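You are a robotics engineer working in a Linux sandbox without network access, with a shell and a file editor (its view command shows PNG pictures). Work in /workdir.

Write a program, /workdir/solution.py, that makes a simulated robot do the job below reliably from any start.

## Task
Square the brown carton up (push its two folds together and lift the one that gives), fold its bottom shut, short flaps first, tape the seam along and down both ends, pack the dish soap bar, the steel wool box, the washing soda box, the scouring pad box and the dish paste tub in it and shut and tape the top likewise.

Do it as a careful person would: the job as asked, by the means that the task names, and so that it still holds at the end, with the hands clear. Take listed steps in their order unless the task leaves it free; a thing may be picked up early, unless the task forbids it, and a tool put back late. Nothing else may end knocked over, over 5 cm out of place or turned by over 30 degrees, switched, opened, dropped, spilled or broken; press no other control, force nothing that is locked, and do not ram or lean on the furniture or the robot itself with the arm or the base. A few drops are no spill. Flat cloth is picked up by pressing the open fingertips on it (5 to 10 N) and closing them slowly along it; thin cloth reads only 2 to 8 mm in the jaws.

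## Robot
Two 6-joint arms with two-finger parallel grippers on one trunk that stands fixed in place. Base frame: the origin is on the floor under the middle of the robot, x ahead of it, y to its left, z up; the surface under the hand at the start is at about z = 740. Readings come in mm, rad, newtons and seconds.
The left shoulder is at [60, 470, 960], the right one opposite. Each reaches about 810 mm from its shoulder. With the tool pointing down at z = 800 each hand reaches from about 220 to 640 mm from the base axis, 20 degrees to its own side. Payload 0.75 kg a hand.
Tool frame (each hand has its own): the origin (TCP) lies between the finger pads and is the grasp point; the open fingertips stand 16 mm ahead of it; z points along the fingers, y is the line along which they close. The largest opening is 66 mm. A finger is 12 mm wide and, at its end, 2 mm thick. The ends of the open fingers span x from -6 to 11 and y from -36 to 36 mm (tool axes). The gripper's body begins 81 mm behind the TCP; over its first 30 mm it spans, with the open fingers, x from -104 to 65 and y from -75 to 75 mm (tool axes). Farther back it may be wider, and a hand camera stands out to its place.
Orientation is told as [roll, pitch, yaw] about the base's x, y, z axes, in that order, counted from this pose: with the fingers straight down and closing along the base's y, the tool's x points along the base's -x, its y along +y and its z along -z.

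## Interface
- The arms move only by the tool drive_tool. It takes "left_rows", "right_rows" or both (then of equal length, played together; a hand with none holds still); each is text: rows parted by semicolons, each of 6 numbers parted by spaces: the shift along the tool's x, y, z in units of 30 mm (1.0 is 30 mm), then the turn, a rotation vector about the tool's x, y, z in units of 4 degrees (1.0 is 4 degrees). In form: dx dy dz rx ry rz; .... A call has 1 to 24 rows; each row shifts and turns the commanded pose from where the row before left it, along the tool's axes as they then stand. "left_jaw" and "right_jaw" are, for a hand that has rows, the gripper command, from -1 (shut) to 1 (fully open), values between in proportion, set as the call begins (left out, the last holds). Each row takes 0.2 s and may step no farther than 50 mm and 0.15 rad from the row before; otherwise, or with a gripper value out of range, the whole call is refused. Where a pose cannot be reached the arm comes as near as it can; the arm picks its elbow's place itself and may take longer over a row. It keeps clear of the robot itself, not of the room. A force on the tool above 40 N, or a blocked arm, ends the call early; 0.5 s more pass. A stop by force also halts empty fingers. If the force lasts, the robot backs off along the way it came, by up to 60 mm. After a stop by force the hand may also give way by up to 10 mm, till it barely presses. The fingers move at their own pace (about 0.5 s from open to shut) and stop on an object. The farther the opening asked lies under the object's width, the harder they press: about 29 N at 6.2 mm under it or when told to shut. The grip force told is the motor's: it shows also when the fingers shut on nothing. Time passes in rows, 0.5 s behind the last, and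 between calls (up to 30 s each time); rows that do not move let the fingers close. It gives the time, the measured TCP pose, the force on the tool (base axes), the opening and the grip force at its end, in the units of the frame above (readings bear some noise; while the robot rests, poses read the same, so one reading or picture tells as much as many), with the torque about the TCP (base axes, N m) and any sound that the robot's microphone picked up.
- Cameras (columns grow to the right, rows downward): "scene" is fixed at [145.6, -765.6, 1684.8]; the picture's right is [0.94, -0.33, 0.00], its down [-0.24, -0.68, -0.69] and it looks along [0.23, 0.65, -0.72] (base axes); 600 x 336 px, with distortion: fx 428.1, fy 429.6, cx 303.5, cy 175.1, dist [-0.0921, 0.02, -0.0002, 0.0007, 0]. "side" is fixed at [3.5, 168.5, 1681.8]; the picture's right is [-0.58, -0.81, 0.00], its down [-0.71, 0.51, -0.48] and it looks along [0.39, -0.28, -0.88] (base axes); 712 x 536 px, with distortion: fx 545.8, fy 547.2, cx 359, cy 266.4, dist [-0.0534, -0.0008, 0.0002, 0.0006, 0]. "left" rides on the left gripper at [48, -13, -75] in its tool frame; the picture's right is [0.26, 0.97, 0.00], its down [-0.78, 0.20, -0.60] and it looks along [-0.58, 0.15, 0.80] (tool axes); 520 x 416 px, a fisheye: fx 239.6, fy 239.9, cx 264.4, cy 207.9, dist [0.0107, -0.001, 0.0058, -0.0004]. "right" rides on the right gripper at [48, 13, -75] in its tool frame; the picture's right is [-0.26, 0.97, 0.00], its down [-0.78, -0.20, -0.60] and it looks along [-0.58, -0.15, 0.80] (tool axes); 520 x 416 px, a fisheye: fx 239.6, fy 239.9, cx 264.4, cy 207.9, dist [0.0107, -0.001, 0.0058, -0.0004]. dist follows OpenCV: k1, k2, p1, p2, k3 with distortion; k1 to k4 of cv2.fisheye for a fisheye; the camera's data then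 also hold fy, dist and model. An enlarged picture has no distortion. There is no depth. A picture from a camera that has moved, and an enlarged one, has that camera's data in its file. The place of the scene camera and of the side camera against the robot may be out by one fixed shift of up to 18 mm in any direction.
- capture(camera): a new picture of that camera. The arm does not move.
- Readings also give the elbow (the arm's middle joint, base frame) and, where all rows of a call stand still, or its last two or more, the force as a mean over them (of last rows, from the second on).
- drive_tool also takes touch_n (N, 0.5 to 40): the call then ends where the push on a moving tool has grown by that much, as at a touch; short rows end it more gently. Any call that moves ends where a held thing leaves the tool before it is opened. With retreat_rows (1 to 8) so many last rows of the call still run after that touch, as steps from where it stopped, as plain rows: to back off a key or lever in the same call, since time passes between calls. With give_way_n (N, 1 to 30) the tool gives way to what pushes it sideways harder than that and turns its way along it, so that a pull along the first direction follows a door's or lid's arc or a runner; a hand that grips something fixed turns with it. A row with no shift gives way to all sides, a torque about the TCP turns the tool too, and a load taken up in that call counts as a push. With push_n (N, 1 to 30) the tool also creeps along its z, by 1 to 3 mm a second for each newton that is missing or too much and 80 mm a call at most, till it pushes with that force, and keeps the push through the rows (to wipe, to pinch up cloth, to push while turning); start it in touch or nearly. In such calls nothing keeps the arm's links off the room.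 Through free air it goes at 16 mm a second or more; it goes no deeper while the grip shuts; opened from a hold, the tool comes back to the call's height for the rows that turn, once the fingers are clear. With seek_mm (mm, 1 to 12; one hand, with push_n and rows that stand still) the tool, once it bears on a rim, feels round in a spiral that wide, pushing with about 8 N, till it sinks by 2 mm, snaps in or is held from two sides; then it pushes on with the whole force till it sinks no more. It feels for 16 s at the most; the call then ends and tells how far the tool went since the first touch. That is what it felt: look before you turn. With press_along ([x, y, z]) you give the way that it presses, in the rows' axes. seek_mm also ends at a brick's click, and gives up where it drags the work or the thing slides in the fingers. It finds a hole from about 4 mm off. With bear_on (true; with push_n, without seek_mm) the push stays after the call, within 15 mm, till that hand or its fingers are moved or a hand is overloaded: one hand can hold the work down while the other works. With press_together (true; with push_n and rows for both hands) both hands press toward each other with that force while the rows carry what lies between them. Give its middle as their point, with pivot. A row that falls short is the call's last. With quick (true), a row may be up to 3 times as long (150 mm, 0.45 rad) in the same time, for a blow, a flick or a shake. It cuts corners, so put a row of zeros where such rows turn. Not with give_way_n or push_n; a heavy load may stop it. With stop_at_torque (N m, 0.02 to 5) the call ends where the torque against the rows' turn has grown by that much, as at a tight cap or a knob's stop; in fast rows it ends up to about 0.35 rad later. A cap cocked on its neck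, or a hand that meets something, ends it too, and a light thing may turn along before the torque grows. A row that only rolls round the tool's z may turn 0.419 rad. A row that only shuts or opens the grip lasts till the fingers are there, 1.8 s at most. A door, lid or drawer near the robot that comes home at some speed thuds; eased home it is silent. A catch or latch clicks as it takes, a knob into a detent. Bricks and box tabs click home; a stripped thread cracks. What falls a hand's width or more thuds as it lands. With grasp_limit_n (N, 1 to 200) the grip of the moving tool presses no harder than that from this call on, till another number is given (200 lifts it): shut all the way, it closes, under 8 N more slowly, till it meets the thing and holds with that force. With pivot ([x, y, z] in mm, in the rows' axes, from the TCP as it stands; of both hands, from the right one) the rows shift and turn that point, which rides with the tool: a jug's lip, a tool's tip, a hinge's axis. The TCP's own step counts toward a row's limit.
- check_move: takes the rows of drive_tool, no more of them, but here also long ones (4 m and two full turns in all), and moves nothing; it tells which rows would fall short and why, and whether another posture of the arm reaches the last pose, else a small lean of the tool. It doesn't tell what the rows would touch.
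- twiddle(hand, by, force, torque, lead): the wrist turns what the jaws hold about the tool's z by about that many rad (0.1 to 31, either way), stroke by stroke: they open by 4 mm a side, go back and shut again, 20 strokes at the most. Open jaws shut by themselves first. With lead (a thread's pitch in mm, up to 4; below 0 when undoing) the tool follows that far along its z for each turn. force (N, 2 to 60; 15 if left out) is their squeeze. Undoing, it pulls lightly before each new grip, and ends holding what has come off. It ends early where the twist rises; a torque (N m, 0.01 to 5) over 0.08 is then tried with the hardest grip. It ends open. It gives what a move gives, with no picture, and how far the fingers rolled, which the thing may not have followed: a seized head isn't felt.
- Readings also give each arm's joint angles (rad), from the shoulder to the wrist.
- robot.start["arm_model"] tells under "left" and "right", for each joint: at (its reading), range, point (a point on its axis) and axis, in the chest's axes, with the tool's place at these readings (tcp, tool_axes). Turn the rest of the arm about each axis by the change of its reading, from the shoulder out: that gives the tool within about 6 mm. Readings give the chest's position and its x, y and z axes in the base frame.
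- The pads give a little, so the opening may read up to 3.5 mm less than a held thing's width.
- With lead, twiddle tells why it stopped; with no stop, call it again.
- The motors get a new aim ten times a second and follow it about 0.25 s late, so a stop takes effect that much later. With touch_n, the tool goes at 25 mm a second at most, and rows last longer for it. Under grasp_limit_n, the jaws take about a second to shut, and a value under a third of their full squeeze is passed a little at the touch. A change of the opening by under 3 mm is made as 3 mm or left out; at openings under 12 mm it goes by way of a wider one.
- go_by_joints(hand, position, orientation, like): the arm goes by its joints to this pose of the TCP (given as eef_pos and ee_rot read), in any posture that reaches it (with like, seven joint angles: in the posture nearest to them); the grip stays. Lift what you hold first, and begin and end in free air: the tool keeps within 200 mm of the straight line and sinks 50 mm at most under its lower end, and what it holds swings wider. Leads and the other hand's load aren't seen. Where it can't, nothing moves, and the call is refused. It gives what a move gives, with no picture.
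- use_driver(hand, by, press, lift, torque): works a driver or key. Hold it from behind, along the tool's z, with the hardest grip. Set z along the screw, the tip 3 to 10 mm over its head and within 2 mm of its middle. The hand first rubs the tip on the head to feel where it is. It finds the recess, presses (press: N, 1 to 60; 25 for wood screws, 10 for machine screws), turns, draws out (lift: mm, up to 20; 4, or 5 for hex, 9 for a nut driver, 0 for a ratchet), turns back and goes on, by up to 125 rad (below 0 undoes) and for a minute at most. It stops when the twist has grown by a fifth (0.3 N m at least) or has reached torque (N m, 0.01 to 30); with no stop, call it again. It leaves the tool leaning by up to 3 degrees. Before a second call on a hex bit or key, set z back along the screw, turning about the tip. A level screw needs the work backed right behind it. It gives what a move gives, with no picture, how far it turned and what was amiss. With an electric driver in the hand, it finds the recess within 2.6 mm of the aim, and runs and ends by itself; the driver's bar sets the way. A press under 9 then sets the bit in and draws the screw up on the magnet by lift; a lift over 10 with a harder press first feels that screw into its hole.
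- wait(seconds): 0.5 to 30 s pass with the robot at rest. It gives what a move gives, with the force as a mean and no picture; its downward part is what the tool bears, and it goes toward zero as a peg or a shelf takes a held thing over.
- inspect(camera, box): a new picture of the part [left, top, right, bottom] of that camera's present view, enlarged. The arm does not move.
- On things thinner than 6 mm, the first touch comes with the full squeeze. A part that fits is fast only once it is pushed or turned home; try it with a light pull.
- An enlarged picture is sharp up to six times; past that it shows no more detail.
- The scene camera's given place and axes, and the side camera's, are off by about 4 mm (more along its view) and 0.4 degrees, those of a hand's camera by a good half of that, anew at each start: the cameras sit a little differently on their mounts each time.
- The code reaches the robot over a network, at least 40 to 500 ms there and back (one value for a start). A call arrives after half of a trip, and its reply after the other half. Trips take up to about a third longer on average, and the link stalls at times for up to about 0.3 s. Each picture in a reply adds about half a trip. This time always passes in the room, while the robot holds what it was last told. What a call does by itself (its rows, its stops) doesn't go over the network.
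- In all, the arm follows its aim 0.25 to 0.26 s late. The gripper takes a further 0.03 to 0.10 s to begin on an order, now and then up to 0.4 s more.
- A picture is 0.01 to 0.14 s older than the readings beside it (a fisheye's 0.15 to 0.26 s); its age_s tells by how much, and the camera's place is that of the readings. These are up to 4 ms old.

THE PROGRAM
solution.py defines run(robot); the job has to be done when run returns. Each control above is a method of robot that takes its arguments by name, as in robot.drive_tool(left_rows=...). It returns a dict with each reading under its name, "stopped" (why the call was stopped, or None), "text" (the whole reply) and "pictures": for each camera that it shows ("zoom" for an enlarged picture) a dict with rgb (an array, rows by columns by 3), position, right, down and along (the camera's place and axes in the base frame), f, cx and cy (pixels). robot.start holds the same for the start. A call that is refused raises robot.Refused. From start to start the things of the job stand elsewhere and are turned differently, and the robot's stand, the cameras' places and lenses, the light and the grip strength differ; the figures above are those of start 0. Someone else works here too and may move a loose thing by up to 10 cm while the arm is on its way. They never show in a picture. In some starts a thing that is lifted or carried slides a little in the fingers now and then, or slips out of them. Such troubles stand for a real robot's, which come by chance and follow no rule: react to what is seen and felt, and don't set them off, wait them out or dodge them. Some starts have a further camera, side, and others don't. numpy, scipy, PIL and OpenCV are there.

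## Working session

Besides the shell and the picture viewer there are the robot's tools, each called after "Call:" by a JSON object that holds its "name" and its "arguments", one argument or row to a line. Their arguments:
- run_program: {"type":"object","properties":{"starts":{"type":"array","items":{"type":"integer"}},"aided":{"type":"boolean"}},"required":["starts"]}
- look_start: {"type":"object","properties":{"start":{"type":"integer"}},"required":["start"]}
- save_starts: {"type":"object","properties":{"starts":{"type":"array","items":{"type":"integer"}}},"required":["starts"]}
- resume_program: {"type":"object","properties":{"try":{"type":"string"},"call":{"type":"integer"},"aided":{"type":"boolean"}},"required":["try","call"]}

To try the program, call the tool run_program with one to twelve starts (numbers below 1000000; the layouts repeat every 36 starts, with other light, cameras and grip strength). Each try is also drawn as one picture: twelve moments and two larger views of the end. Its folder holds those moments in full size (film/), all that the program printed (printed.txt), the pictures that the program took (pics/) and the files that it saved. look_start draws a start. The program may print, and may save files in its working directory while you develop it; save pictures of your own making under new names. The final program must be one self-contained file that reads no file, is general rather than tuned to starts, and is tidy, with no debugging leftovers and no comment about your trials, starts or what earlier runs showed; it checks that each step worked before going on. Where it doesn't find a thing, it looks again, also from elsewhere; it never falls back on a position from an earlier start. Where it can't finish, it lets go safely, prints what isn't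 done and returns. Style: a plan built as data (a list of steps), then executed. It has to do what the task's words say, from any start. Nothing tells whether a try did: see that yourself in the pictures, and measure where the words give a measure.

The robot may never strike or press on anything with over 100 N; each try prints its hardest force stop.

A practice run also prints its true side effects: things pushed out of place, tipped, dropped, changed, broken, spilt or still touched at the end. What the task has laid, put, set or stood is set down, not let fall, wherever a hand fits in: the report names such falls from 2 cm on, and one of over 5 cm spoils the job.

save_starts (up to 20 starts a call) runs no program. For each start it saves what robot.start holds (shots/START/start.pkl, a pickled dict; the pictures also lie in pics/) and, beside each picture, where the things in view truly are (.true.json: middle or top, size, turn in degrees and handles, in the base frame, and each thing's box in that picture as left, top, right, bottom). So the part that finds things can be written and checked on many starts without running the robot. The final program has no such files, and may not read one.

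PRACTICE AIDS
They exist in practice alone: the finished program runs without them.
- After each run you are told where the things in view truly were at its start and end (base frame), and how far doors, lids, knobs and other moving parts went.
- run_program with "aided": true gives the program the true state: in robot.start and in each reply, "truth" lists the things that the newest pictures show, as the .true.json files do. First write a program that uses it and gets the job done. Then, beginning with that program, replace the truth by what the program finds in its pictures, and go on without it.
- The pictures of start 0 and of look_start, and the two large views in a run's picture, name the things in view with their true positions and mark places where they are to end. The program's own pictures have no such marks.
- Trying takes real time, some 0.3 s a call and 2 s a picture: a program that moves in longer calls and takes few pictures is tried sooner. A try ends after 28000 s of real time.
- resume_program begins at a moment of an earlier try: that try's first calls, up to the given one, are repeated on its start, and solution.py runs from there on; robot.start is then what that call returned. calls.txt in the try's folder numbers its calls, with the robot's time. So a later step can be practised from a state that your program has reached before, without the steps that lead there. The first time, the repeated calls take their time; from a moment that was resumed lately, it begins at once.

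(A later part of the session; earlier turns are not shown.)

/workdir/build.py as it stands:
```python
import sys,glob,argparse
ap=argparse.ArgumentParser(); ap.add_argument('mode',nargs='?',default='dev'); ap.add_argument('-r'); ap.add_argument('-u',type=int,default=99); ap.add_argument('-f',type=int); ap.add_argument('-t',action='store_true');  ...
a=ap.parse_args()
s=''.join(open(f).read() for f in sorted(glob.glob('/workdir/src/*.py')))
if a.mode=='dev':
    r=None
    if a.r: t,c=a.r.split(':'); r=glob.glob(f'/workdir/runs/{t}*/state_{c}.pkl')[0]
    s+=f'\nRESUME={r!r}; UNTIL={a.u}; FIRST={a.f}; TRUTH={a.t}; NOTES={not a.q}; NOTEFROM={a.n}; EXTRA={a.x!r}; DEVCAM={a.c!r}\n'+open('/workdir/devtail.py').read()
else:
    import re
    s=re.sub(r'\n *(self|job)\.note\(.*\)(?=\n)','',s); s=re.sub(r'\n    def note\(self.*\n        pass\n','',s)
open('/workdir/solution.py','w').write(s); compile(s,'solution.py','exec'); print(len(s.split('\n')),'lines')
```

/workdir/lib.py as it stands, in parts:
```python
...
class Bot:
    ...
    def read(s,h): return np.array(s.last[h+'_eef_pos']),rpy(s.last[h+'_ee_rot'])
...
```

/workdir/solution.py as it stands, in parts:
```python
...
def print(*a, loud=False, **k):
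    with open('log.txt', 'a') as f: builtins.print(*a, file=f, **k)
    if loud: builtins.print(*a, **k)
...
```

```bash
cd /workdir && cat src/z_plan.py src/n_gun.py
```

```text
# ---------------------------------------------------------------- the plan

TRIES = 3


class Step:
    """A step of the plan. If it fails, work is taken up again so many steps back; without a needed one the job ends."""

    def __init__(self, label, action, *arguments, back=0, needed=True):
        self.label, self.action, self.arguments, self.back, self.needed = label, action, arguments, back, needed


def taping(face):
    return [
        Step(f"lay the tape gun ready for the {face}", make_gun_ready),
        Step(f"fold the long {face} flaps", fold_long_flaps),
        Step(f"take the tape gun for the {face}", take_gun, back=2),
        Step(f"tape the {face}", tape_seam, back=3),
        Step(f"lay the tape gun down after the {face}", lay_gun_down),
        Step(f"see the {face} taped without gaps", check_tape, back=5, needed=False),
    ]


PLAN = [
    Step("find the carton and the tape gun", survey),
    Step("draw the tape gun nearer", draw_gun_nearer),
    Step("clear the work area", clear_work_area),
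    Step("square the carton up", square_up),
    Step("stand it bottom up", stand_bottom_up, back=1),
    Step("fold the short bottom flaps", fold_short_flaps),
    *taping("bottom"),
    Step("turn the carton over", turn_over),
    Step("place it for packing", place_for_packing),
    Step("pack the dish soap bar at the left end", pack, SOAP, 50, 42, 783, 60, back=1),
    Step("pack the scouring pad box at the right end", pack, PADS, -50, 42, 786, 60, back=2),
    Step("pack the washing soda box between them", pack, SODA, 0, 48, 780, 59, back=3),
    Step("pack the steel wool box on the scouring pads", pack, WOOL, -54, 44, 825, 65, back=4),
    Step("pack the dish paste tub on the washing soda", pack, TUB, -2, 29, 807, 72, back=5),
    Step("place the carton for closing", place_for_closing),
    Step("fold the short top flaps", fold_short_flaps_on_goods, back=1),
    *taping("top"),
    Step("put the tape gun back", put_gun_back),
]


def let_go(job):
    """Put down what is carried, draw the hands back from the work and park them."""
    rig = job.rig
    for hand in HANDS:
        for _ in range(TRIES):
            with suppress(Trouble, rig.robot.Refused):
                if hand == "right" and job.put_down:
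                    job.put_down()
        with suppress(Trouble, rig.robot.Refused):
            p, R = rig.pose(hand)
            clear = (job.hinge or TABLE + 40) + 120
            if p[2] < clear:
                if rig.opening(hand) > EMPTY:
                    rig.go(hand, (p, R, NO_PUSH), jaw=rig.opening(hand) + 24, hold=2)
                else:
                    p = p + 15 * Z
                    rig.go(hand, (p, R, NO_PUSH), step=8)
                rig.go(hand, (p - 40 * R[:, 2] + 10 * Z, R, NO_PUSH), (at_height(p - 70 * R[:, 2], clear), R, NO_PUSH), step=15)
        with suppress(Trouble, rig.robot.Refused):
            rig.park(hand)
    job.held = job.put_down = None


def carry_out(job, plan):
    """Work through the plan, looking again and going back after a setback. Gives the steps that are not done."""
    index, setbacks, undone, shaken = 0, [], [], False
    while index < len(plan):
        step = plan[index]
        try:
            if shaken:
                job.see_box_again()
            if shaken and job.gun_lifted:
                retrieve_gun(job)
            step.action(job, *step.arguments)
            index, shaken = index + 1, False
        except Exception as trouble:
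            print(f"Could not {step.label}: {trouble}")
            let_go(job)
            setbacks.append(step)
            shaken = True
            if setbacks.count(step) < TRIES:
                index -= step.back
            elif step.needed:
                break
            else:
                undone.append(step)
                index += 1
    return undone + plan[index:]


def run(robot):
    undone = carry_out(Job(robot), PLAN)
    print("Not done: " + "; ".join(step.label for step in undone) if undone else "The carton is packed and taped.")


# ---------------------------------------------------------------- the tape gun

END_GRIP, MID_GRIP = -165, -113                        # places along the handle
READY_YAW = 62
HANGING_DIP = {ON_FLAPS: 36, ON_BOTTOM: 41}            # the steeper the fingers cross the handle, the firmer they hold it


def on_handle(gun, s, dip, lift=0):
    return way(gun.at(s, HANDLE_SIDE, 768 + lift), pointing(gun.yaw, dip))


def see_gun(job, guess, hand="right"):
    job.gun = job.eyes.gun(guess, hand, job.hinge + 110 if job.hinge else 860)


def if_held(job, action):
    """The action, to be left out once the gun has slipped from the fingers."""
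    return lambda: job.rig.opening("right") > 5 and action()


def drag(rig, hand, touch, slide, newtons, postures=()):
    """Press a fingertip on a thing's top and move it sideways: a flat thing slides, a tall one tips over."""
    arm = rig.arms[hand]
    for R in [*postures, *(on_edge(bearing(touch - arm.shoulder) + turned, 46) for turned in (25, 15, 0))]:
        if all(arm.reaches(way(place, R), 578) for place in (touch, touch + slide)):
            break
    back = 110 * Z - 60 * unit(at_height(R[:, 2], 0))
    rig.go(hand, way(touch + back, R), way(touch + 25 * Z, R), jaw=0)
    rig.settle(hand)
    rig.go(hand, way(touch + 3 * Z, R), way(touch - 2 * Z, R, -newtons * Z), step=6, hold=1)
    rig.go(hand, way(touch - 2 * Z + slide, R, newtons * (0.5 * unit(slide) - Z)), step=6, hold=1)
    rig.go(hand, way(touch + slide + 20 * Z, R), way(touch + slide + back, R), step=20)


def handle_distance(job, gun):
    return np.hypot(*(gun.at(HANDLE_END, HANDLE_SIDE, 0) - job.rig.arms["right"].shoulder)[:2])


def nearer(gun):
    """The gun a little nearer to the right arm, without coming into the carton's room."""
    return Spot(gun.centre - 4 * (heading(READY_YAW) if gun.centre[0] > 600 else Y), gun.yaw)


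def draw_gun_nearer(job):
    """Where the right hand cannot get round the handle, the left drags the gun by a fingertip over its weight."""
    shoulder, reach = at_height(job.rig.arms["left"].shoulder, 797), 731
    for _ in range(4):
        goal = job.gun
        while handle_distance(job, goal) > 700:
            goal = nearer(goal)
        start, end = (gun.at(-22, -11, 797) - shoulder for gun in (job.gun, goal))
        touch, beyond = capped(start, reach), np.linalg.norm(start) - reach
        if handle_distance(job, job.gun) < 728 or beyond > 45:
            return
        slide = -(beyond + 8) * unit(start) if beyond > 8 else capped(end, reach) - touch
        job.rig.park("right")
        drag(job.rig, "left", shoulder + touch, slide, 7)
        job.note("dragged", at=job.gun.at(-60, 0, 780))
        see_gun(job, Spot(job.gun.centre + slide, job.gun.yaw), "left")
        job.rig.park("left")


def swing_handle(job, gun, yaw):
    """Hook a finger round the end of the handle and swing the gun about its roll. Gives where it should lie now."""
    rig, side = job.rig, np.sign(gun.yaw - yaw)

    def hooked(angle, slack=0, lift=0):
        corner = Spot(gun.centre, angle).at(HANDLE_END, HANDLE_SIDE - 10 * side, 772 + lift)
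        for ease in np.linspace(0, 1, 11):
            azimuth, dip = min(angle, 62) - 24 * ease, 48 - 16 * ease
            if side < 0:
                azimuth = min(angle, 70) - 20 * ease
            waypoint = way(corner + 12 * heading(azimuth if side > 0 else angle) + side * (31 - slack) * heading(azimuth + 90),
                           pointing(azimuth, dip))
            if rig.arms["right"].reaches(waypoint, 572 + 16 * ease):
                break
        return waypoint

    rig.go("right", shifted(hooked(gun.yaw, 10), vec(-60, -50, 95)), hooked(gun.yaw, 10, 35), jaw=66)
    rig.settle("right")
    rig.go("right", hooked(gun.yaw, 10), step=10)
    rig.go("right", *[hooked(angle) for angle in np.linspace(gun.yaw, yaw, 6)], step=8, hold=1)
    job.note("swung", at=gun.at(-60, 0, 780))
    rig.go("right", hooked(yaw, 15), shifted(hooked(yaw, 15), vec(-10, -10, 35)), shifted(hooked(yaw, 15), vec(-60, -50, 95)), step=20)
    return Spot(gun.centre, yaw)


def take_handle(job, gun, s, dip):
    rig = job.rig
    rig.go("right", shifted(on_handle(gun, s, dip), 130 * Z - 50 * gun.along), on_handle(gun, s, dip, 35), jaw=56)
    rig.settle("right")
    require(rig.reach_down("right", on_handle(gun, s, dip)), "the fingers do not get round the handle of the tape gun")
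    rig.grip("right", 0, grasp_limit_n=200)
    job.note("gripped", at=gun.at(-60, 0, 780))
    require_handle(job)


def require_handle(job):
    require(15 < job.rig.opening("right") < 30, "the handle of the tape gun is not in the fingers")


def let_handle_go(job):
    p, R, _ = job.rig.aim("right")
    job.rig.go("right", (p, R, NO_PUSH), jaw=56, hold=2)
    job.held = job.put_down = None
    job.rig.go("right", (p + 45 * Z - 15 * R[:, 2], R, NO_PUSH), (p + 120 * Z - 60 * R[:, 2], R, NO_PUSH), step=20)


def handle_dip(job, gun, s):
    """The steepest dip at which the right hand reaches that place on the handle, if any."""
    return next((dip for dip in range(48, 35, -2) if job.rig.arms["right"].reaches(on_handle(gun, s, dip), 580)), None)


def slide_gun(job, start, goal):
    """Take the gun by the end of its handle and slide it over the table. Gives where it should lie now."""
    take_handle(job, start, END_GRIP, handle_dip(job, start, END_GRIP))
    stages = [start.toward(goal, share) for share in np.linspace(0.25, 1, 4)]
    job.rig.go("right", *[on_handle(gun, END_GRIP, handle_dip(job, gun, END_GRIP) or 36, 2) for gun in stages],
               step=8, spin=3, hold=1)
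    let_handle_go(job)
    return goal


def move_gun(job, gun, goal):
    """Slide the gun as far toward the goal as the hand reaches, or else swing its handle to where it can be taken."""
    if gun.yaw < READY_YAW + 10 and handle_dip(job, gun, END_GRIP):
        stages = (gun.toward(goal, share) for share in np.linspace(1, 0, 21))
        return slide_gun(job, gun, next(stage for stage in stages if handle_dip(job, stage, END_GRIP)))
    return swing_handle(job, gun, min(READY_YAW, gun.yaw - 8))


def can_lift(job, gun, stretch):
    return gun.yaw < READY_YAW + 10 and job.rig.arms["right"].stretch(*on_handle(gun, MID_GRIP, 47)[:2]) < stretch


def ready_place(job):
    gun = Spot(job.gun.centre, min(job.gun.yaw, READY_YAW))
    while not can_lift(job, gun, 526):
        gun = nearer(gun)
    return gun


def lay_gun_ready(job):
    """Bring the gun to lie so that the right hand can lift it by the middle of its handle."""
    for _ in range(6):
        if can_lift(job, job.gun, 542):
            return
        see_gun(job, move_gun(job, job.gun, ready_place(job)))
    raise Trouble("the tape gun does not come within reach")


def make_gun_ready(job):
    see_gun(job, job.gun)
    draw_gun_nearer(job)
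    lay_gun_ready(job)
    job.rig.park()


def hang(job):
    """The dip of the fingers at which the held gun hangs plumb."""
    return np.degrees(np.arctan2(job.held[1][2, 0], job.held[1][0, 0]))


def swing_plumb(job, grip, dip):
    """With the fingers at that dip, ease their hold on the handle till the gun has swung plumb, and see how it sits."""
    rig = job.rig
    rig.go("right", way(job.lane().at(215, -90, 1075), pointing(job.box.yaw - 90, dip), 5 * Z), step=10, spin=3, hold=3)
    rig.grip("right", 0, grasp_limit_n=14)
    hold_lid(job, 72)
    rig.grip("right", 0, grasp_limit_n=200)
    rig.arms["right"].trim = np.zeros(6)
    down = unit(rig.pose("right")[1].T @ -Z * [1, 0, 1])
    axes = np.c_[down, Y, np.cross(down, Y)]
    job.held = TIP - 3 * Z - axes @ vec(grip[0], HANDLE_SIDE, grip[2]), axes
    job.put_down = if_held(job, lambda: break_off_taping(job))
    require_handle(job)
    job.held = job.eyes.held_gun(*job.held)


def take_gun(job):
    """Lift the gun by its handle and let it hang between the fingers."""
    rig = job.rig
    see_gun(job, job.gun)
    lay_gun_ready(job)
    take_handle(job, job.gun, MID_GRIP, 47)
    gun, wanted = job.gun, HANGING_DIP[job.hinge]
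    grip = gun.local(rig.tip("right", TIP - 3 * Z))
    lift = [way(gun.at(MID_GRIP - back, HANDLE_SIDE, z), pointing(gun.yaw, dip), carried * Z)
            for back, z, dip, carried in ((0, 768, 47, 0), (12, 790, 47, 3), (45, 880, 46, 3), (85, 1000, 42, 5), (105, 1050, 38, 5))]

    def lower_again():
        rig.go("right", *[stage for stage in lift[::-1] if stage[0][2] < rig.pose("right")[0][2] + 10], step=8, spin=3, hold=1)
        let_handle_go(job)

    job.gun_lifted, job.put_down = True, if_held(job, lower_again)
    rig.go("right", *lift[1:], step=10, spin=3, hold=1)
    require(rig.lag("right")[2] > -40, "the tape gun does not come up")
    swing_plumb(job, grip, wanted)
    if hang(job) > wanted + 8:
        swing_plumb(job, grip, max(2 * wanted + 3 - hang(job), 22))
    job.note("plumb %d" % hang(job), at=job.lane().at(215, -90, 975))
    require(lid_is_held(job), "the long flaps are not held down")


def roller(job):
    """Where on the lane, and how high above the lid's hinges, the roller is if the gun has not given in the fingers."""
    (p, R), (origin, axes) = job.rig.pose("right"), job.held
    return job.lane().local(p + R @ (origin + axes @ ROLLER)) - job.hinge * Z


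def rolling(job, s, z, lean, forward=0, up=0, t=0):
    """A waypoint with the held gun's roller on the lane, the handle leaning forward and the roller pushing so."""
    lane, (origin, axes) = job.lane(), job.held
    along = -Z * cos(lean) - lane.along * sin(lean)
    R = np.c_[along, np.cross(lane.across, along), lane.across] @ axes.T
    p, R, push = way(lane.at(s, t, job.hinge + z), R, forward * lane.along + (up + 1) * Z, origin + axes @ ROLLER)
    return p, R, push + wrench(R, origin + axes @ GUN_WEIGHT_AT, 5 * Z)


def tape_seam(job):
    """Roll the gun up the near end wall, along the seam and down the far end wall, and tear the tape off."""
    rig, aside = job.rig, np.zeros(3)

    def roll(*stages, step=5):
        """Keeps the roller to the seam, and tells how many rips of unrolling tape were heard."""
        rig.sounds = ""
        rig.go("right", *[shifted(rolling(job, *stage), aside) for stage in stages], step=step, spin=3, hold=2)
        aside[:] = capped(aside - 0.6 * roller(job)[1] * job.lane().across, 15)
        job.note("roll %d %d" % stages[-1][:2], at=job.lane().at(stages[-1][0], 0, job.hinge + 50), size=400)
        require_handle(job)
        return rig.sounds.count("rip")

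    def hover(*stages):
        roll(*stages, step=9)
        aside[:] = 0
        rig.settle("right")

    def up_near_wall():
        """The handle is pried against the fingers to press the roller on the wall."""
        rips = 0
        for pry, enough in ((28, 2), (38, 1), (48, 1)):
            hover((-136, -15, 12), (-133, -66, 6))
            pressed = [(pry - 116, z, lean - pry / 4, 6, 2, -pry / 6) for z, lean in ((-57, 11), (-45, 12), (-34, 15), (-10, 24))]
            rips += roll((-120, -63, 6), *pressed[:2], step=6) + roll(*pressed[2:])
            if rips >= enough:
                return

    def along_top(rips, *stages):
        """Press the roller on the lid and run it through the places, each with its lean."""
        level = np.clip(roller(job)[2] + 2, 3, 12)
        for more in (0, 2, 4):
            if more:
                roll(*[(s, 24, lean) for s, lean in stages[::-1]], step=8)
            pressed = [(s, level - 2 * more, lean, 2, -np.interp(lean, [25, 42], [10, 9]) - more) for s, lean in stages]
            if roll(*pressed, step=6) >= rips:
                return
        raise Trouble("no tape comes off the roll")

    def down_far_wall():
        """The gun lies nearly level and pushes the roller on the wall by its length."""
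        hover((134, 10, 62), (136, -12, 82))
        roll((120, -12, 82), (106, -14, 82, -7), step=7)
        z = -14
        for _ in range(3):
            if roller(job)[2] > -46:
                z -= min(roller(job)[2] + 54, 45)
                roll((106, z, 82, -7, -2))

    rig.go("right", rolling(job, 150, 35, 15, t=-70), rolling(job, -40, 35, 18, t=-60), rolling(job, -142, 25, 18), step=15, spin=3)
    up_near_wall()
    roll((-123, -4, 22), (-120, 24, 22), (-95, 26, 21), step=7)
    aside[:] = 0
    rig.settle("right")
    along_top(1, (-93, 21), (-45, 11))
    rig.go("left", on_lid(job, 55, -9, 18), on_lid(job, 45, 48, 18), on_lid(job, 45, 50, 2, 8), step=10, hold=1)
    along_top(2, (-45, 11), (-20, 12), (35, 26))
    along_top(1, (35, 26), (85, 40), (108, 46))
    job.flaps, job.taped = SHUT, True
    with suppress(Trouble):
        down_far_wall()
    roll((150, -50, 55), (215, -20, 20), step=8)
    rig.go("left", on_lid(job, 45, 50, 20), on_lid(job, 20, 110, 90), step=20)
    rig.park("left")


def break_off_taping(job):
    """Bring the gun clear of the carton from wherever the taping stopped, and lay it down."""
    s, t, z = roller(job)
    if s < 160:
        clear = (150, z, 55) if s > 100 else (1.2 * s, 35, np.interp(s, [0, 120], [15, 45]))
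        job.rig.go("right", rolling(job, *clear, t=t), rolling(job, 200, 35, 18, t=-60), step=10, spin=3)
    lay_gun_down(job)


def lay_gun_down(job):
    """Stand the gun on its roller and let it lean over till it lies where it was taken."""
    rig, gun = job.rig, job.gun
    if not job.held:
        return
    origin, axes = job.held
    length = np.linalg.norm((origin + axes @ ROLLER - TIP) * [1, 0, 1])
    plumb = hang(job)

    def lowering(ahead, height, dip, carried):
        return way(gun.at(MID_GRIP + ahead, HANDLE_SIDE, height), pointing(gun.yaw, dip), carried * Z)

    def propped(tilt):
        return TABLE + 10 + length * cos(tilt) + 25 * sin(tilt)

    def let_it_lie():
        rig.go("right", lowering(0, 850, 28, 3), lowering(0, 800, 42, 3), lowering(0, 768, 47, 1), step=7, spin=3, hold=2)
        let_handle_go(job)

    rig.go("right", lowering(-20, TABLE + length + 70, plumb, 5), lowering(35, TABLE + length + 45, plumb - 22, 5), step=12, spin=3)
    rig.go("right", lowering(45, propped(24), plumb - 20, 4), step=6, spin=3, hold=1)
    job.put_down = if_held(job, let_it_lie)
    rig.go("right", lowering(0, propped(42), 10, 3), step=6, spin=3, hold=1)
    let_it_lie()
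    see_gun(job, gun)
    job.gun_lifted = False


def retrieve_gun(job):
    """Get a gun that has slipped from the fingers flat on its side, and back to where it was taken."""
    rig, place = job.rig, job.gun
    for _ in range(7):
        gun, height, pitch, roll = job.eyes.fallen_gun(job.hinge + 120)
        if roll < -45:
            drag(rig, "right", gun.at(0, 0, height + 56), -75 * gun.across, 6, [pointing(gun.yaw - 25, dip) for dip in (60, 52, 44)])
        elif max(abs(pitch), abs(roll)) > 6:
            drag(rig, "right", gun.at(0, 0, height + 28), 90 * gun.along, 7)
        elif gun.near(place, 50, 14):
            job.gun, job.gun_lifted = gun, False
            return rig.park()
        else:
            move_gun(job, gun, place)
        job.note("retrieving", at=FALL_AREA)
    raise Trouble("the fallen tape gun does not come back to its place")


def check_tape(job):
    job.see_box(job.box, SHUT, (50, 89, 50, 89))
    views = job.eyes.from_aside(HANDS) + job.eyes.look("right", job.box.at(-60, 0, job.hinge), ((-45, 48, 280),), job.hinge + 60)
    job.rig.park()
    require(not job.eyes.tape_gaps(views, job.box, job.hinge), "the tape has gaps")


def put_gun_back(job):
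    """Slide the lying gun back to where it was found, and swing its handle back as far as the hand reaches."""
    home = job.gun_home
    yaw = next((yaw for yaw in home.yaw - np.arange(3, 16) if handle_distance(job, Spot(home.centre, yaw)) < 735), home.yaw - 16)
    see_gun(job, job.gun)
    for _ in range(5):
        gun, back = job.gun, Spot(home.centre, job.gun.yaw)
        if gun.near(Spot(home.centre, yaw), 26, 8):
            break
        see_gun(job, swing_handle(job, gun, yaw) if gun.near(back, 22, 90) else move_gun(job, gun, back))
    job.rig.park()
    require(job.gun.near(home, 40, 25), "the tape gun is not back in its place")
```

```bash
cd /workdir && timeout 100 python3 dry.py 3 6 13 -q 2>&1 | tail -5; python3 build.py final && python3 - <<'E'
import ast,re,collections
s=open('solution.py').read(); t=ast.parse(s)
names=collections.Counter(re.findall(r'[A-Za-z_][A-Za-z_0-9]*',s))
for n in ast.walk(t):
    if isinstance(n,(ast.FunctionDef,ast.ClassDef)) and names[n.name]<2: print('unused def',n.name)
    if isinstance(n,ast.Name) and isinstance(n.ctx,ast.Store) and names[n.id]<2: print('unused var',n.id,n.lineno)
    if isinstance(n,ast.Attribute) and isinstance(n.ctx,ast.Store) and names[n.attr]<2: print('unused attr',n.attr,n.lineno)
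    if isinstance(n,(ast.Import,ast.ImportFrom)):
        for a in n.names:
            k=(a.asname or a.name).split('.')[0]
            if names[k]<2: print('unused import',k)
print(max(len(l) for l in s.split('\n')))
E
grep -nE "note|open\(|pickle|truth|print\(" solution.py; head -30 solution.py
```

```text
4 l far n=1 13:-8 m215
10 r lift n=3 6:-6 13:-5 3:-4 n319
25 r lift n=3 6:-6 13:-6 3:-5 n319
27 r far n=1 13:-2 n84
27 r room1 n=1 13:-0 n84
2139 lines
140
2122:            print(f"Could not {step.label}: {trouble}")
2138:    print("Not done: " + "; ".join(step.label for step in undone) if undone else "The carton is packed and taped.")
"""Square up a flat carton, tape its bottom, pack five things in it and tape its top."""
from contextlib import suppress

import cv2
import numpy as np

# ---------------------------------------------------------------- geometry

X, Y, Z = np.eye(3)
TABLE = 740.0
HANDS = ("left", "right")
SIDES = {"left": 1, "right": -1}


class Trouble(Exception):
    """A step cannot go on."""


def require(condition, complaint):
    if not condition:
        raise Trouble(complaint)


def vec(*values):
    return np.array(values, float)


def unit(v):
    return np.asarray(v, float) / np.linalg.norm(v)
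```

Call:
{"name": "run_program", "arguments": {
  "starts": [2010,2047,2087,2089,2128,2167,2205,2244,2283,2322,2361,2401]
}}

```text
start 2010: the program ran to its end; ended at 1344 s after 575 calls; force stops 0; side effects: none; picture: runs/080_start2010/film.png
truly, at the start (base frame, mm): brown carton middle [391.0, 120.0, 742.0], turned -90.0 degrees; dish soap bar middle [294.0, -205.0, 755.0], turned -88.0 degrees; brown carton inside top [346.0, 120.0, 813.0], turned -90.0 degrees; steel wool box middle [623.0, -295.0, 760.0], turned -3.0 degrees; washing soda box middle [383.0, -213.0, 758.0], turned -13.0 degrees; scouring pad box middle [482.0, -204.0, 759.0], turned -92.0 degrees; dish paste tub middle [621.0, -195.0, 759.0], turned -90.0 degrees; purple t-shirt middle [487.0, -605.0, 762.0], its own corners (two of the hem, then the upper outer ends) [[454.0, -625.0, 746.0], [436.0, -614.0, 742.0], [507.0, -658.0, 743.0], [416.0, -556.0, 741.0]], the middle of its top edge [530.0, -588.0, 744.0], 25% lying open; brown carton left bottom flap middle [309.0, 150.0, 748.0], turned to 0.0 degrees (shut 90.0, open 0.0); brown carton front bottom flap middle [305.0, 120.0, 742.0], turned to 0.0 degrees (shut 90.0, open 0.0); brown carton back bottom flap middle [305.0, -20.0, 751.0], turned to 0.0 degrees (shut 90.0, open 0.0); brown carton left wall middle [391.0, 150.0, 748.0], turned to 2.0 degrees (shut 90.0, open 0.0); brown carton back wall middle [391.0, -20.0, 751.0], turned to 178.0 degrees (shut 90.0, open 0.0); brown carton right wall middle [391.0, -50.0, 744.0], turned to 2.0 degrees (shut 90.0, open 0.0); brown carton left top flap middle [473.0, 150.0, 748.0], turned to 0.0 degrees (shut 90.0, open 0.0); brown carton front top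 flap middle [477.0, 120.0, 742.0], turned to 0.0 degrees (shut 90.0, open 0.0)
truly, at the end (base frame, mm): brown carton middle [397.0, 64.0, 792.0], turned -44.0 degrees; dish soap bar middle [323.0, 55.0, 762.0], turned -133.0 degrees; brown carton inside top [347.0, 13.0, 748.0], turned -44.0 degrees; steel wool box middle [415.0, -28.0, 805.0], turned 49.0 degrees; washing soda box middle [367.0, 26.0, 761.0], turned 46.0 degrees; scouring pad box middle [407.0, -28.0, 766.0], turned -131.0 degrees; dish paste tub middle [368.0, 27.0, 798.0], turned -70.0 degrees; brown carton right top flap middle [396.0, -37.0, 839.0], turned to 90.0 degrees (shut 90.0, open 0.0); brown carton back top flap middle [326.0, -18.0, 843.0], turned to 90.1 degrees (shut 90.0, open 0.0); brown carton left top flap middle [302.0, 57.0, 839.0], turned to 90.0 degrees (shut 90.0, open 0.0); brown carton back wall middle [302.0, -44.0, 792.0], turned to 92.6 degrees (shut 90.0, open 0.0); brown carton front top flap middle [372.0, 39.0, 843.0], turned to 90.3 degrees (shut 90.0, open 0.0); brown carton right wall middle [423.0, -60.0, 792.0], turned to 87.4 degrees (shut 90.0, open 0.0); brown carton left wall middle [276.0, 81.0, 792.0], turned to 87.4 degrees (shut 90.0, open 0.0); folded blue t-shirt middle [411.0, -374.0, 770.0], turned -89.0 degrees; folded cream t-shirt middle [417.0, -368.0, 750.0], turned -91.0 degrees
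truly, parts that move: brown carton left bottom flap turns from 90 (shut) to 0 (open) degrees: 0 at the start, 0 to 147.5 on the way, 89.7 at the end; brown carton front bottom flap turns from 90 (shut) to 0 (open) degrees: 0 at the start, -1.5 to 90.4 on the way, 90 at the end; brown carton back bottom flap turns from 90 (shut) to 0 (open) degrees: 0 at the start, -10.7 to 90.4 on the way, 90 at the end; brown carton left wall turns from 90 (shut) to 0 (open) degrees: 2 at the start, 2 to 135 on the way, 87.4 at the end; brown carton back wall turns from 90 (shut) to 0 (open) degrees: 178 at the start, 45 to 178 on the way, 92.6 at the end; brown carton right wall turns from 90 (shut) to 0 (open) degrees: 2 at the start, 2 to 135 on the way, 87.4 at the end; brown carton left top flap turns from 90 (shut) to 0 (open) degrees: 0 at the start, 0 to 147 on the way, 90 at the end; brown carton front top flap turns from 90 (shut) to 0 (open) degrees: 0 at the start, -1 to 90.4 on the way, 90.3 at the end
The carton is packed and taped.

start 2047: the program ran to its end; ended at 1174 s after 584 calls; force stops 0; side effects: none; picture: runs/080_start2047/film.png
truly, at the start (base frame, mm): brown carton middle [405.0, 157.0, 742.0], turned -108.0 degrees; dish soap bar middle [509.0, -145.0, 755.0], turned 90.0 degrees; brown carton inside top [363.0, 171.0, 813.0], turned -108.0 degrees; steel wool box middle [689.0, -237.0, 760.0], turned 91.0 degrees; washing soda box middle [363.0, -148.0, 758.0], turned 155.0 degrees; scouring pad box middle [599.0, -246.0, 759.0], turned -36.0 degrees; dish paste tub middle [610.0, -132.0, 759.0], turned -156.0 degrees; brown carton back bottom flap middle [279.0, 52.0, 751.0], turned to 0.0 degrees (shut 90.0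, open 0.0); brown carton left bottom flap middle [336.0, 212.0, 748.0], turned to 0.0 degrees (shut 90.0, open 0.0); brown carton front bottom flap middle [323.0, 185.0, 742.0], turned to 0.0 degrees (shut 90.0, open 0.0); brown carton back wall middle [361.0, 25.0, 751.0], turned to 178.0 degrees (shut 90.0, open 0.0); brown carton left wall middle [415.0, 186.0, 748.0], turned to 2.0 degrees (shut 90.0, open 0.0); brown carton right bottom flap middle [273.0, 22.0, 744.0], turned to -0.0 degrees (shut 90.0, open 0.0); brown carton right wall middle [351.0, -4.0, 744.0], turned to 2.0 degrees (shut 90.0, open 0.0); folded blue t-shirt middle [411.0, -324.0, 770.0], turned -89.0 degrees; brown carton left top flap middle [493.0, 160.0, 748.0], turned to 0.0 degrees (shut 90.0, open 0.0)
truly, at the end (base frame, mm): brown carton middle [393.0, 69.0, 792.0], turned -44.0 degrees; dish soap bar middle [316.0, 67.0, 762.0], turned 46.0 degrees; brown carton inside top [344.0, 17.0, 748.0], turned -44.0 degrees; steel wool box middle [410.0, -25.0, 805.0], turned 49.0 degrees; washing soda box middle [362.0, 31.0, 761.0], turned -132.0 degrees; scouring pad box middle [400.0, -18.0, 766.0], turned 45.0 degrees; dish paste tub middle [369.0, 36.0, 798.0], turned -143.0 degrees; brown carton right top flap middle [393.0, -32.0, 839.0], turned to 90.0 degrees (shut 90.0, open 0.0); brown carton back top flap middle [323.0, -13.0, 843.0], turned to 90.1 degrees (shut 90.0, open 0.0); brown carton left top flap middle [299.0, 62.0, 839.0], turned to 90.0 degrees (shut 90.0, open 0.0); brown carton front top flap middle [369.0, 43.0, 843.0], turned to 90.3 degrees (shut 90.0, open 0.0); brown carton back wall middle [299.0, -39.0, 792.0], turned to 92.7 degrees (shut 90.0,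 open 0.0); folded blue t-shirt middle [411.0, -324.0, 770.0], turned -89.0 degrees; brown carton right wall middle [420.0, -56.0, 792.0], turned to 87.3 degrees (shut 90.0, open 0.0); brown carton left wall middle [272.0, 85.0, 792.0], turned to 87.3 degrees (shut 90.0, open 0.0); folded cream t-shirt middle [417.0, -318.0, 750.0], turned -91.0 degrees
truly, parts that move: brown carton back bottom flap turns from 90 (shut) to 0 (open) degrees: 0 at the start, -5.4 to 90.4 on the way, 90 at the end; brown carton left bottom flap turns from 90 (shut) to 0 (open) degrees: 0 at the start, 0 to 147 on the way, 89.7 at the end; brown carton front bottom flap turns from 90 (shut) to 0 (open) degrees: 0 at the start, -1.5 to 90.4 on the way, 90 at the end; brown carton back wall turns from 90 (shut) to 0 (open) degrees: 178 at the start, 45 to 178 on the way, 92.7 at the end; brown carton left wall turns from 90 (shut) to 0 (open) degrees: 2 at the start, 2 to 135 on the way, 87.3 at the end; brown carton right bottom flap turns from 90 (shut) to 0 (open) degrees: -0 at the start, -0 to 147.6 on the way, 89.7 at the end; brown carton right wall turns from 90 (shut) to 0 (open) degrees: 2 at the start, 2 to 135 on the way, 87.3 at the end; brown carton left top flap turns from 90 (shut) to 0 (open) degrees: 0 at the start, 0 to 147.2 on the way, 90 at the end
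The carton is packed and taped.

start 2087: the program ran to its end; ended at 1211 s after 553 calls; force stops 0; side effects: none; picture: runs/080_start2087/film.png
truly, at the start (base frame, mm): brown carton middle [479.0, 55.0, 742.0], turned -107.0 degrees; dish soap bar middle [335.0, -221.0, 755.0], turned -54.0 degrees; brown carton inside top [436.0, 67.0, 813.0], turned -107.0 degrees; steel wool box middle [676.0, -303.0, 760.0], turned 164.0 degrees; washing soda box middle [446.0, -262.0, 758.0], turned -168.0 degrees; scouring pad box middle [548.0, -263.0, 759.0], turned 13.0 degrees; dish paste tub middle [666.0, -215.0, 759.0], turned 20.0 degrees; brown carton right wall middle [430.0, -108.0, 744.0], turned to 2.0 degrees (shut 90.0, open 0.0); brown carton back wall middle [439.0, -79.0, 751.0], turned to 178.0 degrees (shut 90.0, open 0.0); brown carton right bottom flap middle [352.0, -85.0, 744.0], turned to -0.0 degrees (shut 90.0, open 0.0); brown carton right top flap middle [509.0, -132.0, 744.0], turned to -0.0 degrees (shut 90.0, open 0.0); brown carton back bottom flap middle [356.0, -55.0, 751.0], turned to 0.0 degrees (shut 90.0, open 0.0); brown carton back top flap middle [522.0, -104.0, 751.0], turned to 0.0 degrees (shut 90.0, open 0.0); folded blue t-shirt middle [461.0, -424.0, 770.0], turned -89.0 degrees; folded cream t-shirt middle [467.0, -419.0, 750.0], turned -91.0 degrees; brown carton left bottom flap middle [409.0, 107.0, 748.0], turned to 0.0 degrees (shut 90.0, open 0.0)
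truly, at the end (base frame, mm): brown carton middle [395.0, 68.0, 792.0], turned -44.0 degrees; dish soap bar middle [315.0, 66.0, 762.0], turned -136.0 degrees; brown carton inside top [345.0, 17.0, 748.0], turned -44.0 degrees; steel wool box middle [412.0, -23.0, 805.0], turned -132.0 degrees; washing soda box middle [367.0, 33.0, 761.0], turned -134.0 degrees; scouring pad box middle [403.0, -17.0, 766.0], turned 48.0 degrees; dish paste tub middle [372.0, 35.0, 798.0], turned 42.0 degrees; brown carton right top flap middle [394.0, -33.0, 839.0], turned to 90.0 degrees (shut 90.0, open 0.0); brown carton back top flap middle [324.0, -14.0, 843.0], turned to 90.2 degrees (shut 90.0, open 0.0); brown carton left top flap middle [301.0, 62.0, 839.0], turned to 90.0 degrees (shut 90.0, open 0.0); brown carton front top flap middle [370.0, 42.0, 843.0], turned to 90.3 degrees (shut 90.0, open 0.0); brown carton right wall middle [420.0, -57.0, 792.0], turned to 87.3 degrees (shut 90.0, open 0.0); brown carton back wall middle [299.0, -39.0, 792.0], turned to 92.7 degrees (shut 90.0, open 0.0); brown carton left wall middle [274.0, 85.0, 792.0], turned to 87.3 degrees (shut 90.0, open 0.0); brown carton back bottom flap middle [324.0, -14.0, 742.0], turned to 90.0 degrees (shut 90.0, open 0.0); folded blue t-shirt middle [461.0, -424.0, 770.0], turned -89.0 degrees
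truly, parts that move: brown carton right wall turns from 90 (shut) to 0 (open) degrees: 2 at the start, 2 to 135 on the way, 87.3 at the end; brown carton back wall turns from 90 (shut) to 0 (open) degrees: 178 at the start, 45 to 178 on the way, 92.7 at the end; brown carton right bottom flap turns from 90 (shut) to 0 (open) degrees: -0 at the start, -0 to 147.5 on the way, 89.7 at the end; brown carton right top flap turns from 90 (shut) to 0 (open) degrees: -0 at the start, -0 to 103.7 on the way, 90 at the end; brown carton back bottom flap turns from 90 (shut) to 0 (open) degrees: 0 at the start, -5.6 to 90.4 on the way, 90 at the end; brown carton back top flap turns from 90 (shut) to 0 (open) degrees: 0 at the start, -0.3 to 90.4 on the way, 90.2 at the end; brown carton left bottom flap turns from 90 (shut) to 0 (open) degrees: 0 at the start, 0 to 147.3 on the way, 89.7 at the end; brown carton front bottom flap turns from 90 (shut) to 0 (open) degrees: 0 at the start, 0 to 90.4 on the way, 90 at the end
The carton is packed and taped.

start 2089: the program ran to its end; ended at 1345 s after 627 calls; force stops 0; side effects: washing soda box was let fall 2 cm into its place; picture: runs/080_start2089/film.png
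truly, at the start (base frame, mm): brown carton middle [402.0, 169.0, 742.0], turned -61.0 degrees; dish soap bar middle [341.0, -135.0, 755.0], turned -166.0 degrees; brown carton inside top [363.0, 147.0, 813.0], turned -61.0 degrees; steel wool box middle [439.0, -156.0, 760.0], turned -87.0 degrees; washing soda box middle [533.0, -126.0, 758.0], turned -156.0 degrees; scouring pad box middle [630.0, -206.0, 759.0], turned -91.0 degrees; dish paste tub middle [729.0, -230.0, 759.0], turned 85.0 degrees; brown carton left wall middle [388.0, 195.0, 748.0], turned to 2.0 degrees (shut 90.0, open 0.0); brown carton left top flap middle [460.0, 235.0, 748.0], turned to 0.0 degrees (shut 90.0, open 0.0); brown carton front top flap middle [478.0, 211.0, 742.0], turned to 0.0 degrees (shut 90.0, open 0.0); brown carton left bottom flap middle [315.0, 156.0, 748.0], turned to 0.0 degrees (shut 90.0, open 0.0); brown carton front bottom flap middle [327.0, 127.0, 742.0], turned to 0.0 degrees (shut 90.0, open 0.0); brown carton back wall middle [470.0, 47.0, 751.0], turned to 178.0 degrees (shut 90.0, open 0.0); brown carton back top flap middle [545.0, 88.0, 751.0], turned to 0.0 degrees (shut 90.0, open 0.0); brown carton back bottom flap middle [394.0, 5.0, 751.0], turned to 0.0 degrees (shut 90.0, open 0.0); purple t-shirt middle [537.0, -555.0, 762.0], its own corners (two of the hem, then the upper outer ends) [[504.0, -575.0, 746.0], [485.0, -564.0, 742.0], [557.0, -608.0, 743.0], [466.0, -507.0, 741.0]], the middle of its top edge [580.0, -538.0, 744.0], 25% lying open
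truly, at the end (base frame, mm): brown carton middle [396.0, 63.0, 792.0], turned -45.0 degrees; dish soap bar middle [325.0, 56.0, 762.0], turned -135.0 degrees; brown carton inside top [346.0, 13.0, 748.0], turned -45.0 degrees; steel wool box middle [412.0, -29.0, 805.0], turned -133.0 degrees; washing soda box middle [368.0, 27.0, 761.0], turned -136.0 degrees; scouring pad box middle [406.0, -23.0, 766.0], turned -130.0 degrees; dish paste tub middle [370.0, 27.0, 798.0], turned 111.0 degrees; brown carton right top flap middle [394.0, -37.0, 839.0], turned to 90.0 degrees (shut 90.0, open 0.0); brown carton back top flap middle [325.0, -18.0, 843.0], turned to 90.1 degrees (shut 90.0, open 0.0); brown carton left top flap middle [302.0, 58.0, 839.0], turned to 90.0 degrees (shut 90.0, open 0.0); brown carton front top flap middle [371.0, 38.0, 843.0], turned to 90.3 degrees (shut 90.0, open 0.0); brown carton back wall middle [300.0, -43.0, 792.0], turned to 92.7 degrees (shut 90.0, open 0.0); brown carton right wall middle [421.0, -61.0, 792.0], turned to 87.3 degrees (shut 90.0, open 0.0); brown carton left wall middle [276.0, 82.0, 792.0], turned to 87.3 degrees (shut 90.0, open 0.0); folded blue t-shirt middle [461.0, -324.0, 770.0], turned -89.0 degrees; folded cream t-shirt middle [467.0, -319.0, 750.0], turned -91.0 degrees
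truly, parts that move: brown carton left wall turns from 90 (shut) to 0 (open) degrees: 2 at the start, 2 to 135 on the way, 87.3 at the end; brown carton left top flap turns from 90 (shut) to 0 (open) degrees: 0 at the start, 0 to 147.6 on the way, 90 at the end; brown carton front top flap turns from 90 (shut) to 0 (open) degrees: 0 at the start, -1 to 90.4 on the way, 90.3 at the end; brown carton left bottom flap turns from 90 (shut) to 0 (open) degrees: 0 at the start, 0 to 146.9 on the way, 89.7 at the end; brown carton front bottom flap turns from 90 (shut) to 0 (open) degrees: 0 at the start, -1.5 to 90.4 on the way, 90 at the end; brown carton back wall turns from 90 (shut) to 0 (open) degrees: 178 at the start, 45 to 178 on the way, 92.7 at the end; brown carton back top flap turns from 90 (shut) to 0 (open) degrees: 0 at the start, -0.3 to 90.4 on the way, 90.1 at the end; brown carton back bottom flap turns from 90 (shut) to 0 (open) degrees: 0 at the start, -6.8 to 90.4 on the way, 90 at the end
The carton is packed and taped.

start 2128: the program ran to its end; ended at 1194 s after 605 calls; force stops 0; side effects: washing soda box was let fall 2 cm into its place; picture: runs/080_start2128/film.png
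truly, at the start (base frame, mm): dish soap bar middle [287.0, -303.0, 755.0], turned -93.0 degrees; brown carton inside top [290.0, -14.0, 813.0], turned -67.0 degrees; steel wool box middle [367.0, -307.0, 760.0], turned -88.0 degrees; washing soda box middle [455.0, -281.0, 758.0], turned -94.0 degrees; scouring pad box middle [537.0, -305.0, 759.0], turned -91.0 degrees; dish paste tub middle [617.0, -327.0, 759.0], turned 61.0 degrees; brown carton left wall middle [319.0, 31.0, 748.0], turned to 2.0 degrees (shut 90.0, open 0.0); brown carton left bottom flap middle [243.0, -1.0, 748.0], turned to 0.0 degrees (shut 90.0, open 0.0); brown carton front bottom flap middle [251.0, -30.0, 742.0], turned to 0.0 degrees (shut 90.0, open 0.0); brown carton left top flap middle [395.0, 63.0, 748.0], turned to 0.0 degrees (shut 90.0, open 0.0); brown carton front top flap middle [411.0, 36.0, 742.0], turned to 0.0 degrees (shut 90.0, open 0.0); brown carton back wall middle [385.0, -126.0, 751.0], turned to 178.0 degrees (shut 90.0, open 0.0); brown carton back bottom flap middle [305.0, -159.0, 751.0], turned to 0.0 degrees (shut 90.0, open 0.0); folded blue t-shirt middle [411.0, -474.0, 770.0], turned -89.0 degrees; brown carton right bottom flap middle [321.0, -185.0, 744.0], turned to -0.0 degrees (shut 90.0, open 0.0); folded cream t-shirt middle [417.0, -469.0, 750.0], turned -91.0 degrees
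truly, at the end (base frame, mm): brown carton middle [394.0, 68.0, 792.0], turned -44.0 degrees; dish soap bar middle [315.0, 67.0, 762.0], turned -132.0 degrees; brown carton inside top [344.0, 16.0, 748.0], turned -44.0 degrees; steel wool box middle [412.0, -24.0, 805.0], turned -131.0 degrees; washing soda box middle [370.0, 32.0, 761.0], turned -134.0 degrees; scouring pad box middle [402.0, -17.0, 766.0], turned -134.0 degrees; dish paste tub middle [369.0, 33.0, 798.0], turned 95.0 degrees; brown carton right top flap middle [393.0, -33.0, 839.0], turned to 89.7 degrees (shut 90.0, open 0.0); brown carton back top flap middle [324.0, -14.0, 843.0], turned to 90.0 degrees (shut 90.0, open 0.0); brown carton left top flap middle [300.0, 61.0, 839.0], turned to 89.7 degrees (shut 90.0, open 0.0); brown carton front top flap middle [369.0, 42.0, 843.0], turned to 89.5 degrees (shut 90.0, open 0.0); brown carton right wall middle [420.0, -56.0, 792.0], turned to 87.3 degrees (shut 90.0, open 0.0); brown carton back wall middle [299.0, -40.0, 792.0], turned to 92.7 degrees (shut 90.0, open 0.0); brown carton left wall middle [273.0, 84.0, 792.0], turned to 87.3 degrees (shut 90.0, open 0.0); brown carton right bottom flap middle [393.0, -33.0, 745.0], turned to 89.7 degrees (shut 90.0, open 0.0); brown carton back bottom flap middle [324.0, -14.0, 742.0], turned to 90.0 degrees (shut 90.0, open 0.0)
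truly, parts that move: brown carton left wall turns from 90 (shut) to 0 (open) degrees: 2 at the start, 2 to 135 on the way, 87.3 at the end; brown carton left bottom flap turns from 90 (shut) to 0 (open) degrees: 0 at the start, 0 to 147.6 on the way, 89.7 at the end; brown carton front bottom flap turns from 90 (shut) to 0 (open) degrees: 0 at the start, 0 to 90.4 on the way, 90 at the end; brown carton left top flap turns from 90 (shut) to 0 (open) degrees: 0 at the start, 0 to 147.2 on the way, 89.7 at the end; brown carton front top flap turns from 90 (shut) to 0 (open) degrees: 0 at the start, -0.9 to 90.4 on the way, 89.5 at the end; brown carton back wall turns from 90 (shut) to 0 (open) degrees: 178 at the start, 45 to 178 on the way, 92.7 at the end; brown carton back bottom flap turns from 90 (shut) to 0 (open) degrees: 0 at the start, -8.7 to 90.4 on the way, 90 at the end; brown carton right bottom flap turns from 90 (shut) to 0 (open) degrees: -0 at the start, -0 to 147.6 on the way, 89.7 at the end
Could not pack the dish soap bar at the left end: a move was stopped: stopped in row 6 (right hand): the held thing left the tool; the commanded pose is now the measured one
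Could not pack the washing soda box between them: a move was stopped: stopped in row 9 (right hand): the held thing left the tool; the commanded pose is now the measured one
Could not lay the tape gun down after the top: a move was stopped: stopped in row 7 (right hand): the held thing left the tool; the commanded pose is now the measured one
The carton is packed and taped.

start 2167: the program ran to its end; ended at 1056 s after 511 calls; force stops 0; side effects: none; picture: runs/080_start2167/film.png
truly, at the start (base frame, mm): brown carton middle [385.0, 84.0, 742.0], turned -72.0 degrees; dish soap bar middle [308.0, -244.0, 755.0], turned -90.0 degrees; brown carton inside top [343.0, 70.0, 813.0], turned -72.0 degrees; steel wool box middle [384.0, -243.0, 760.0], turned -99.0 degrees; washing soda box middle [464.0, -240.0, 758.0], turned -98.0 degrees; scouring pad box middle [557.0, -216.0, 759.0], turned -57.0 degrees; dish paste tub middle [618.0, -367.0, 759.0], turned -3.0 degrees; folded blue t-shirt middle [411.0, -424.0, 770.0], turned -89.0 degrees; brown carton left bottom flap middle [298.0, 87.0, 748.0], turned to 0.0 degrees (shut 90.0, open 0.0); folded cream t-shirt middle [417.0, -419.0, 750.0], turned -91.0 degrees; brown carton front bottom flap middle [303.0, 57.0, 742.0], turned to 0.0 degrees (shut 90.0, open 0.0); brown carton right bottom flap middle [360.0, -103.0, 744.0], turned to -0.0 degrees (shut 90.0, open 0.0); brown carton left wall middle [376.0, 113.0, 748.0], turned to 2.0 degrees (shut 90.0, open 0.0); brown carton back bottom flap middle [347.0, -76.0, 751.0], turned to 0.0 degrees (shut 90.0, open 0.0); brown carton back wall middle [429.0, -49.0, 751.0], turned to 178.0 degrees (shut 90.0, open 0.0);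 brown carton left top flap middle [454.0, 138.0, 748.0], turned to 0.0 degrees (shut 90.0, open 0.0)
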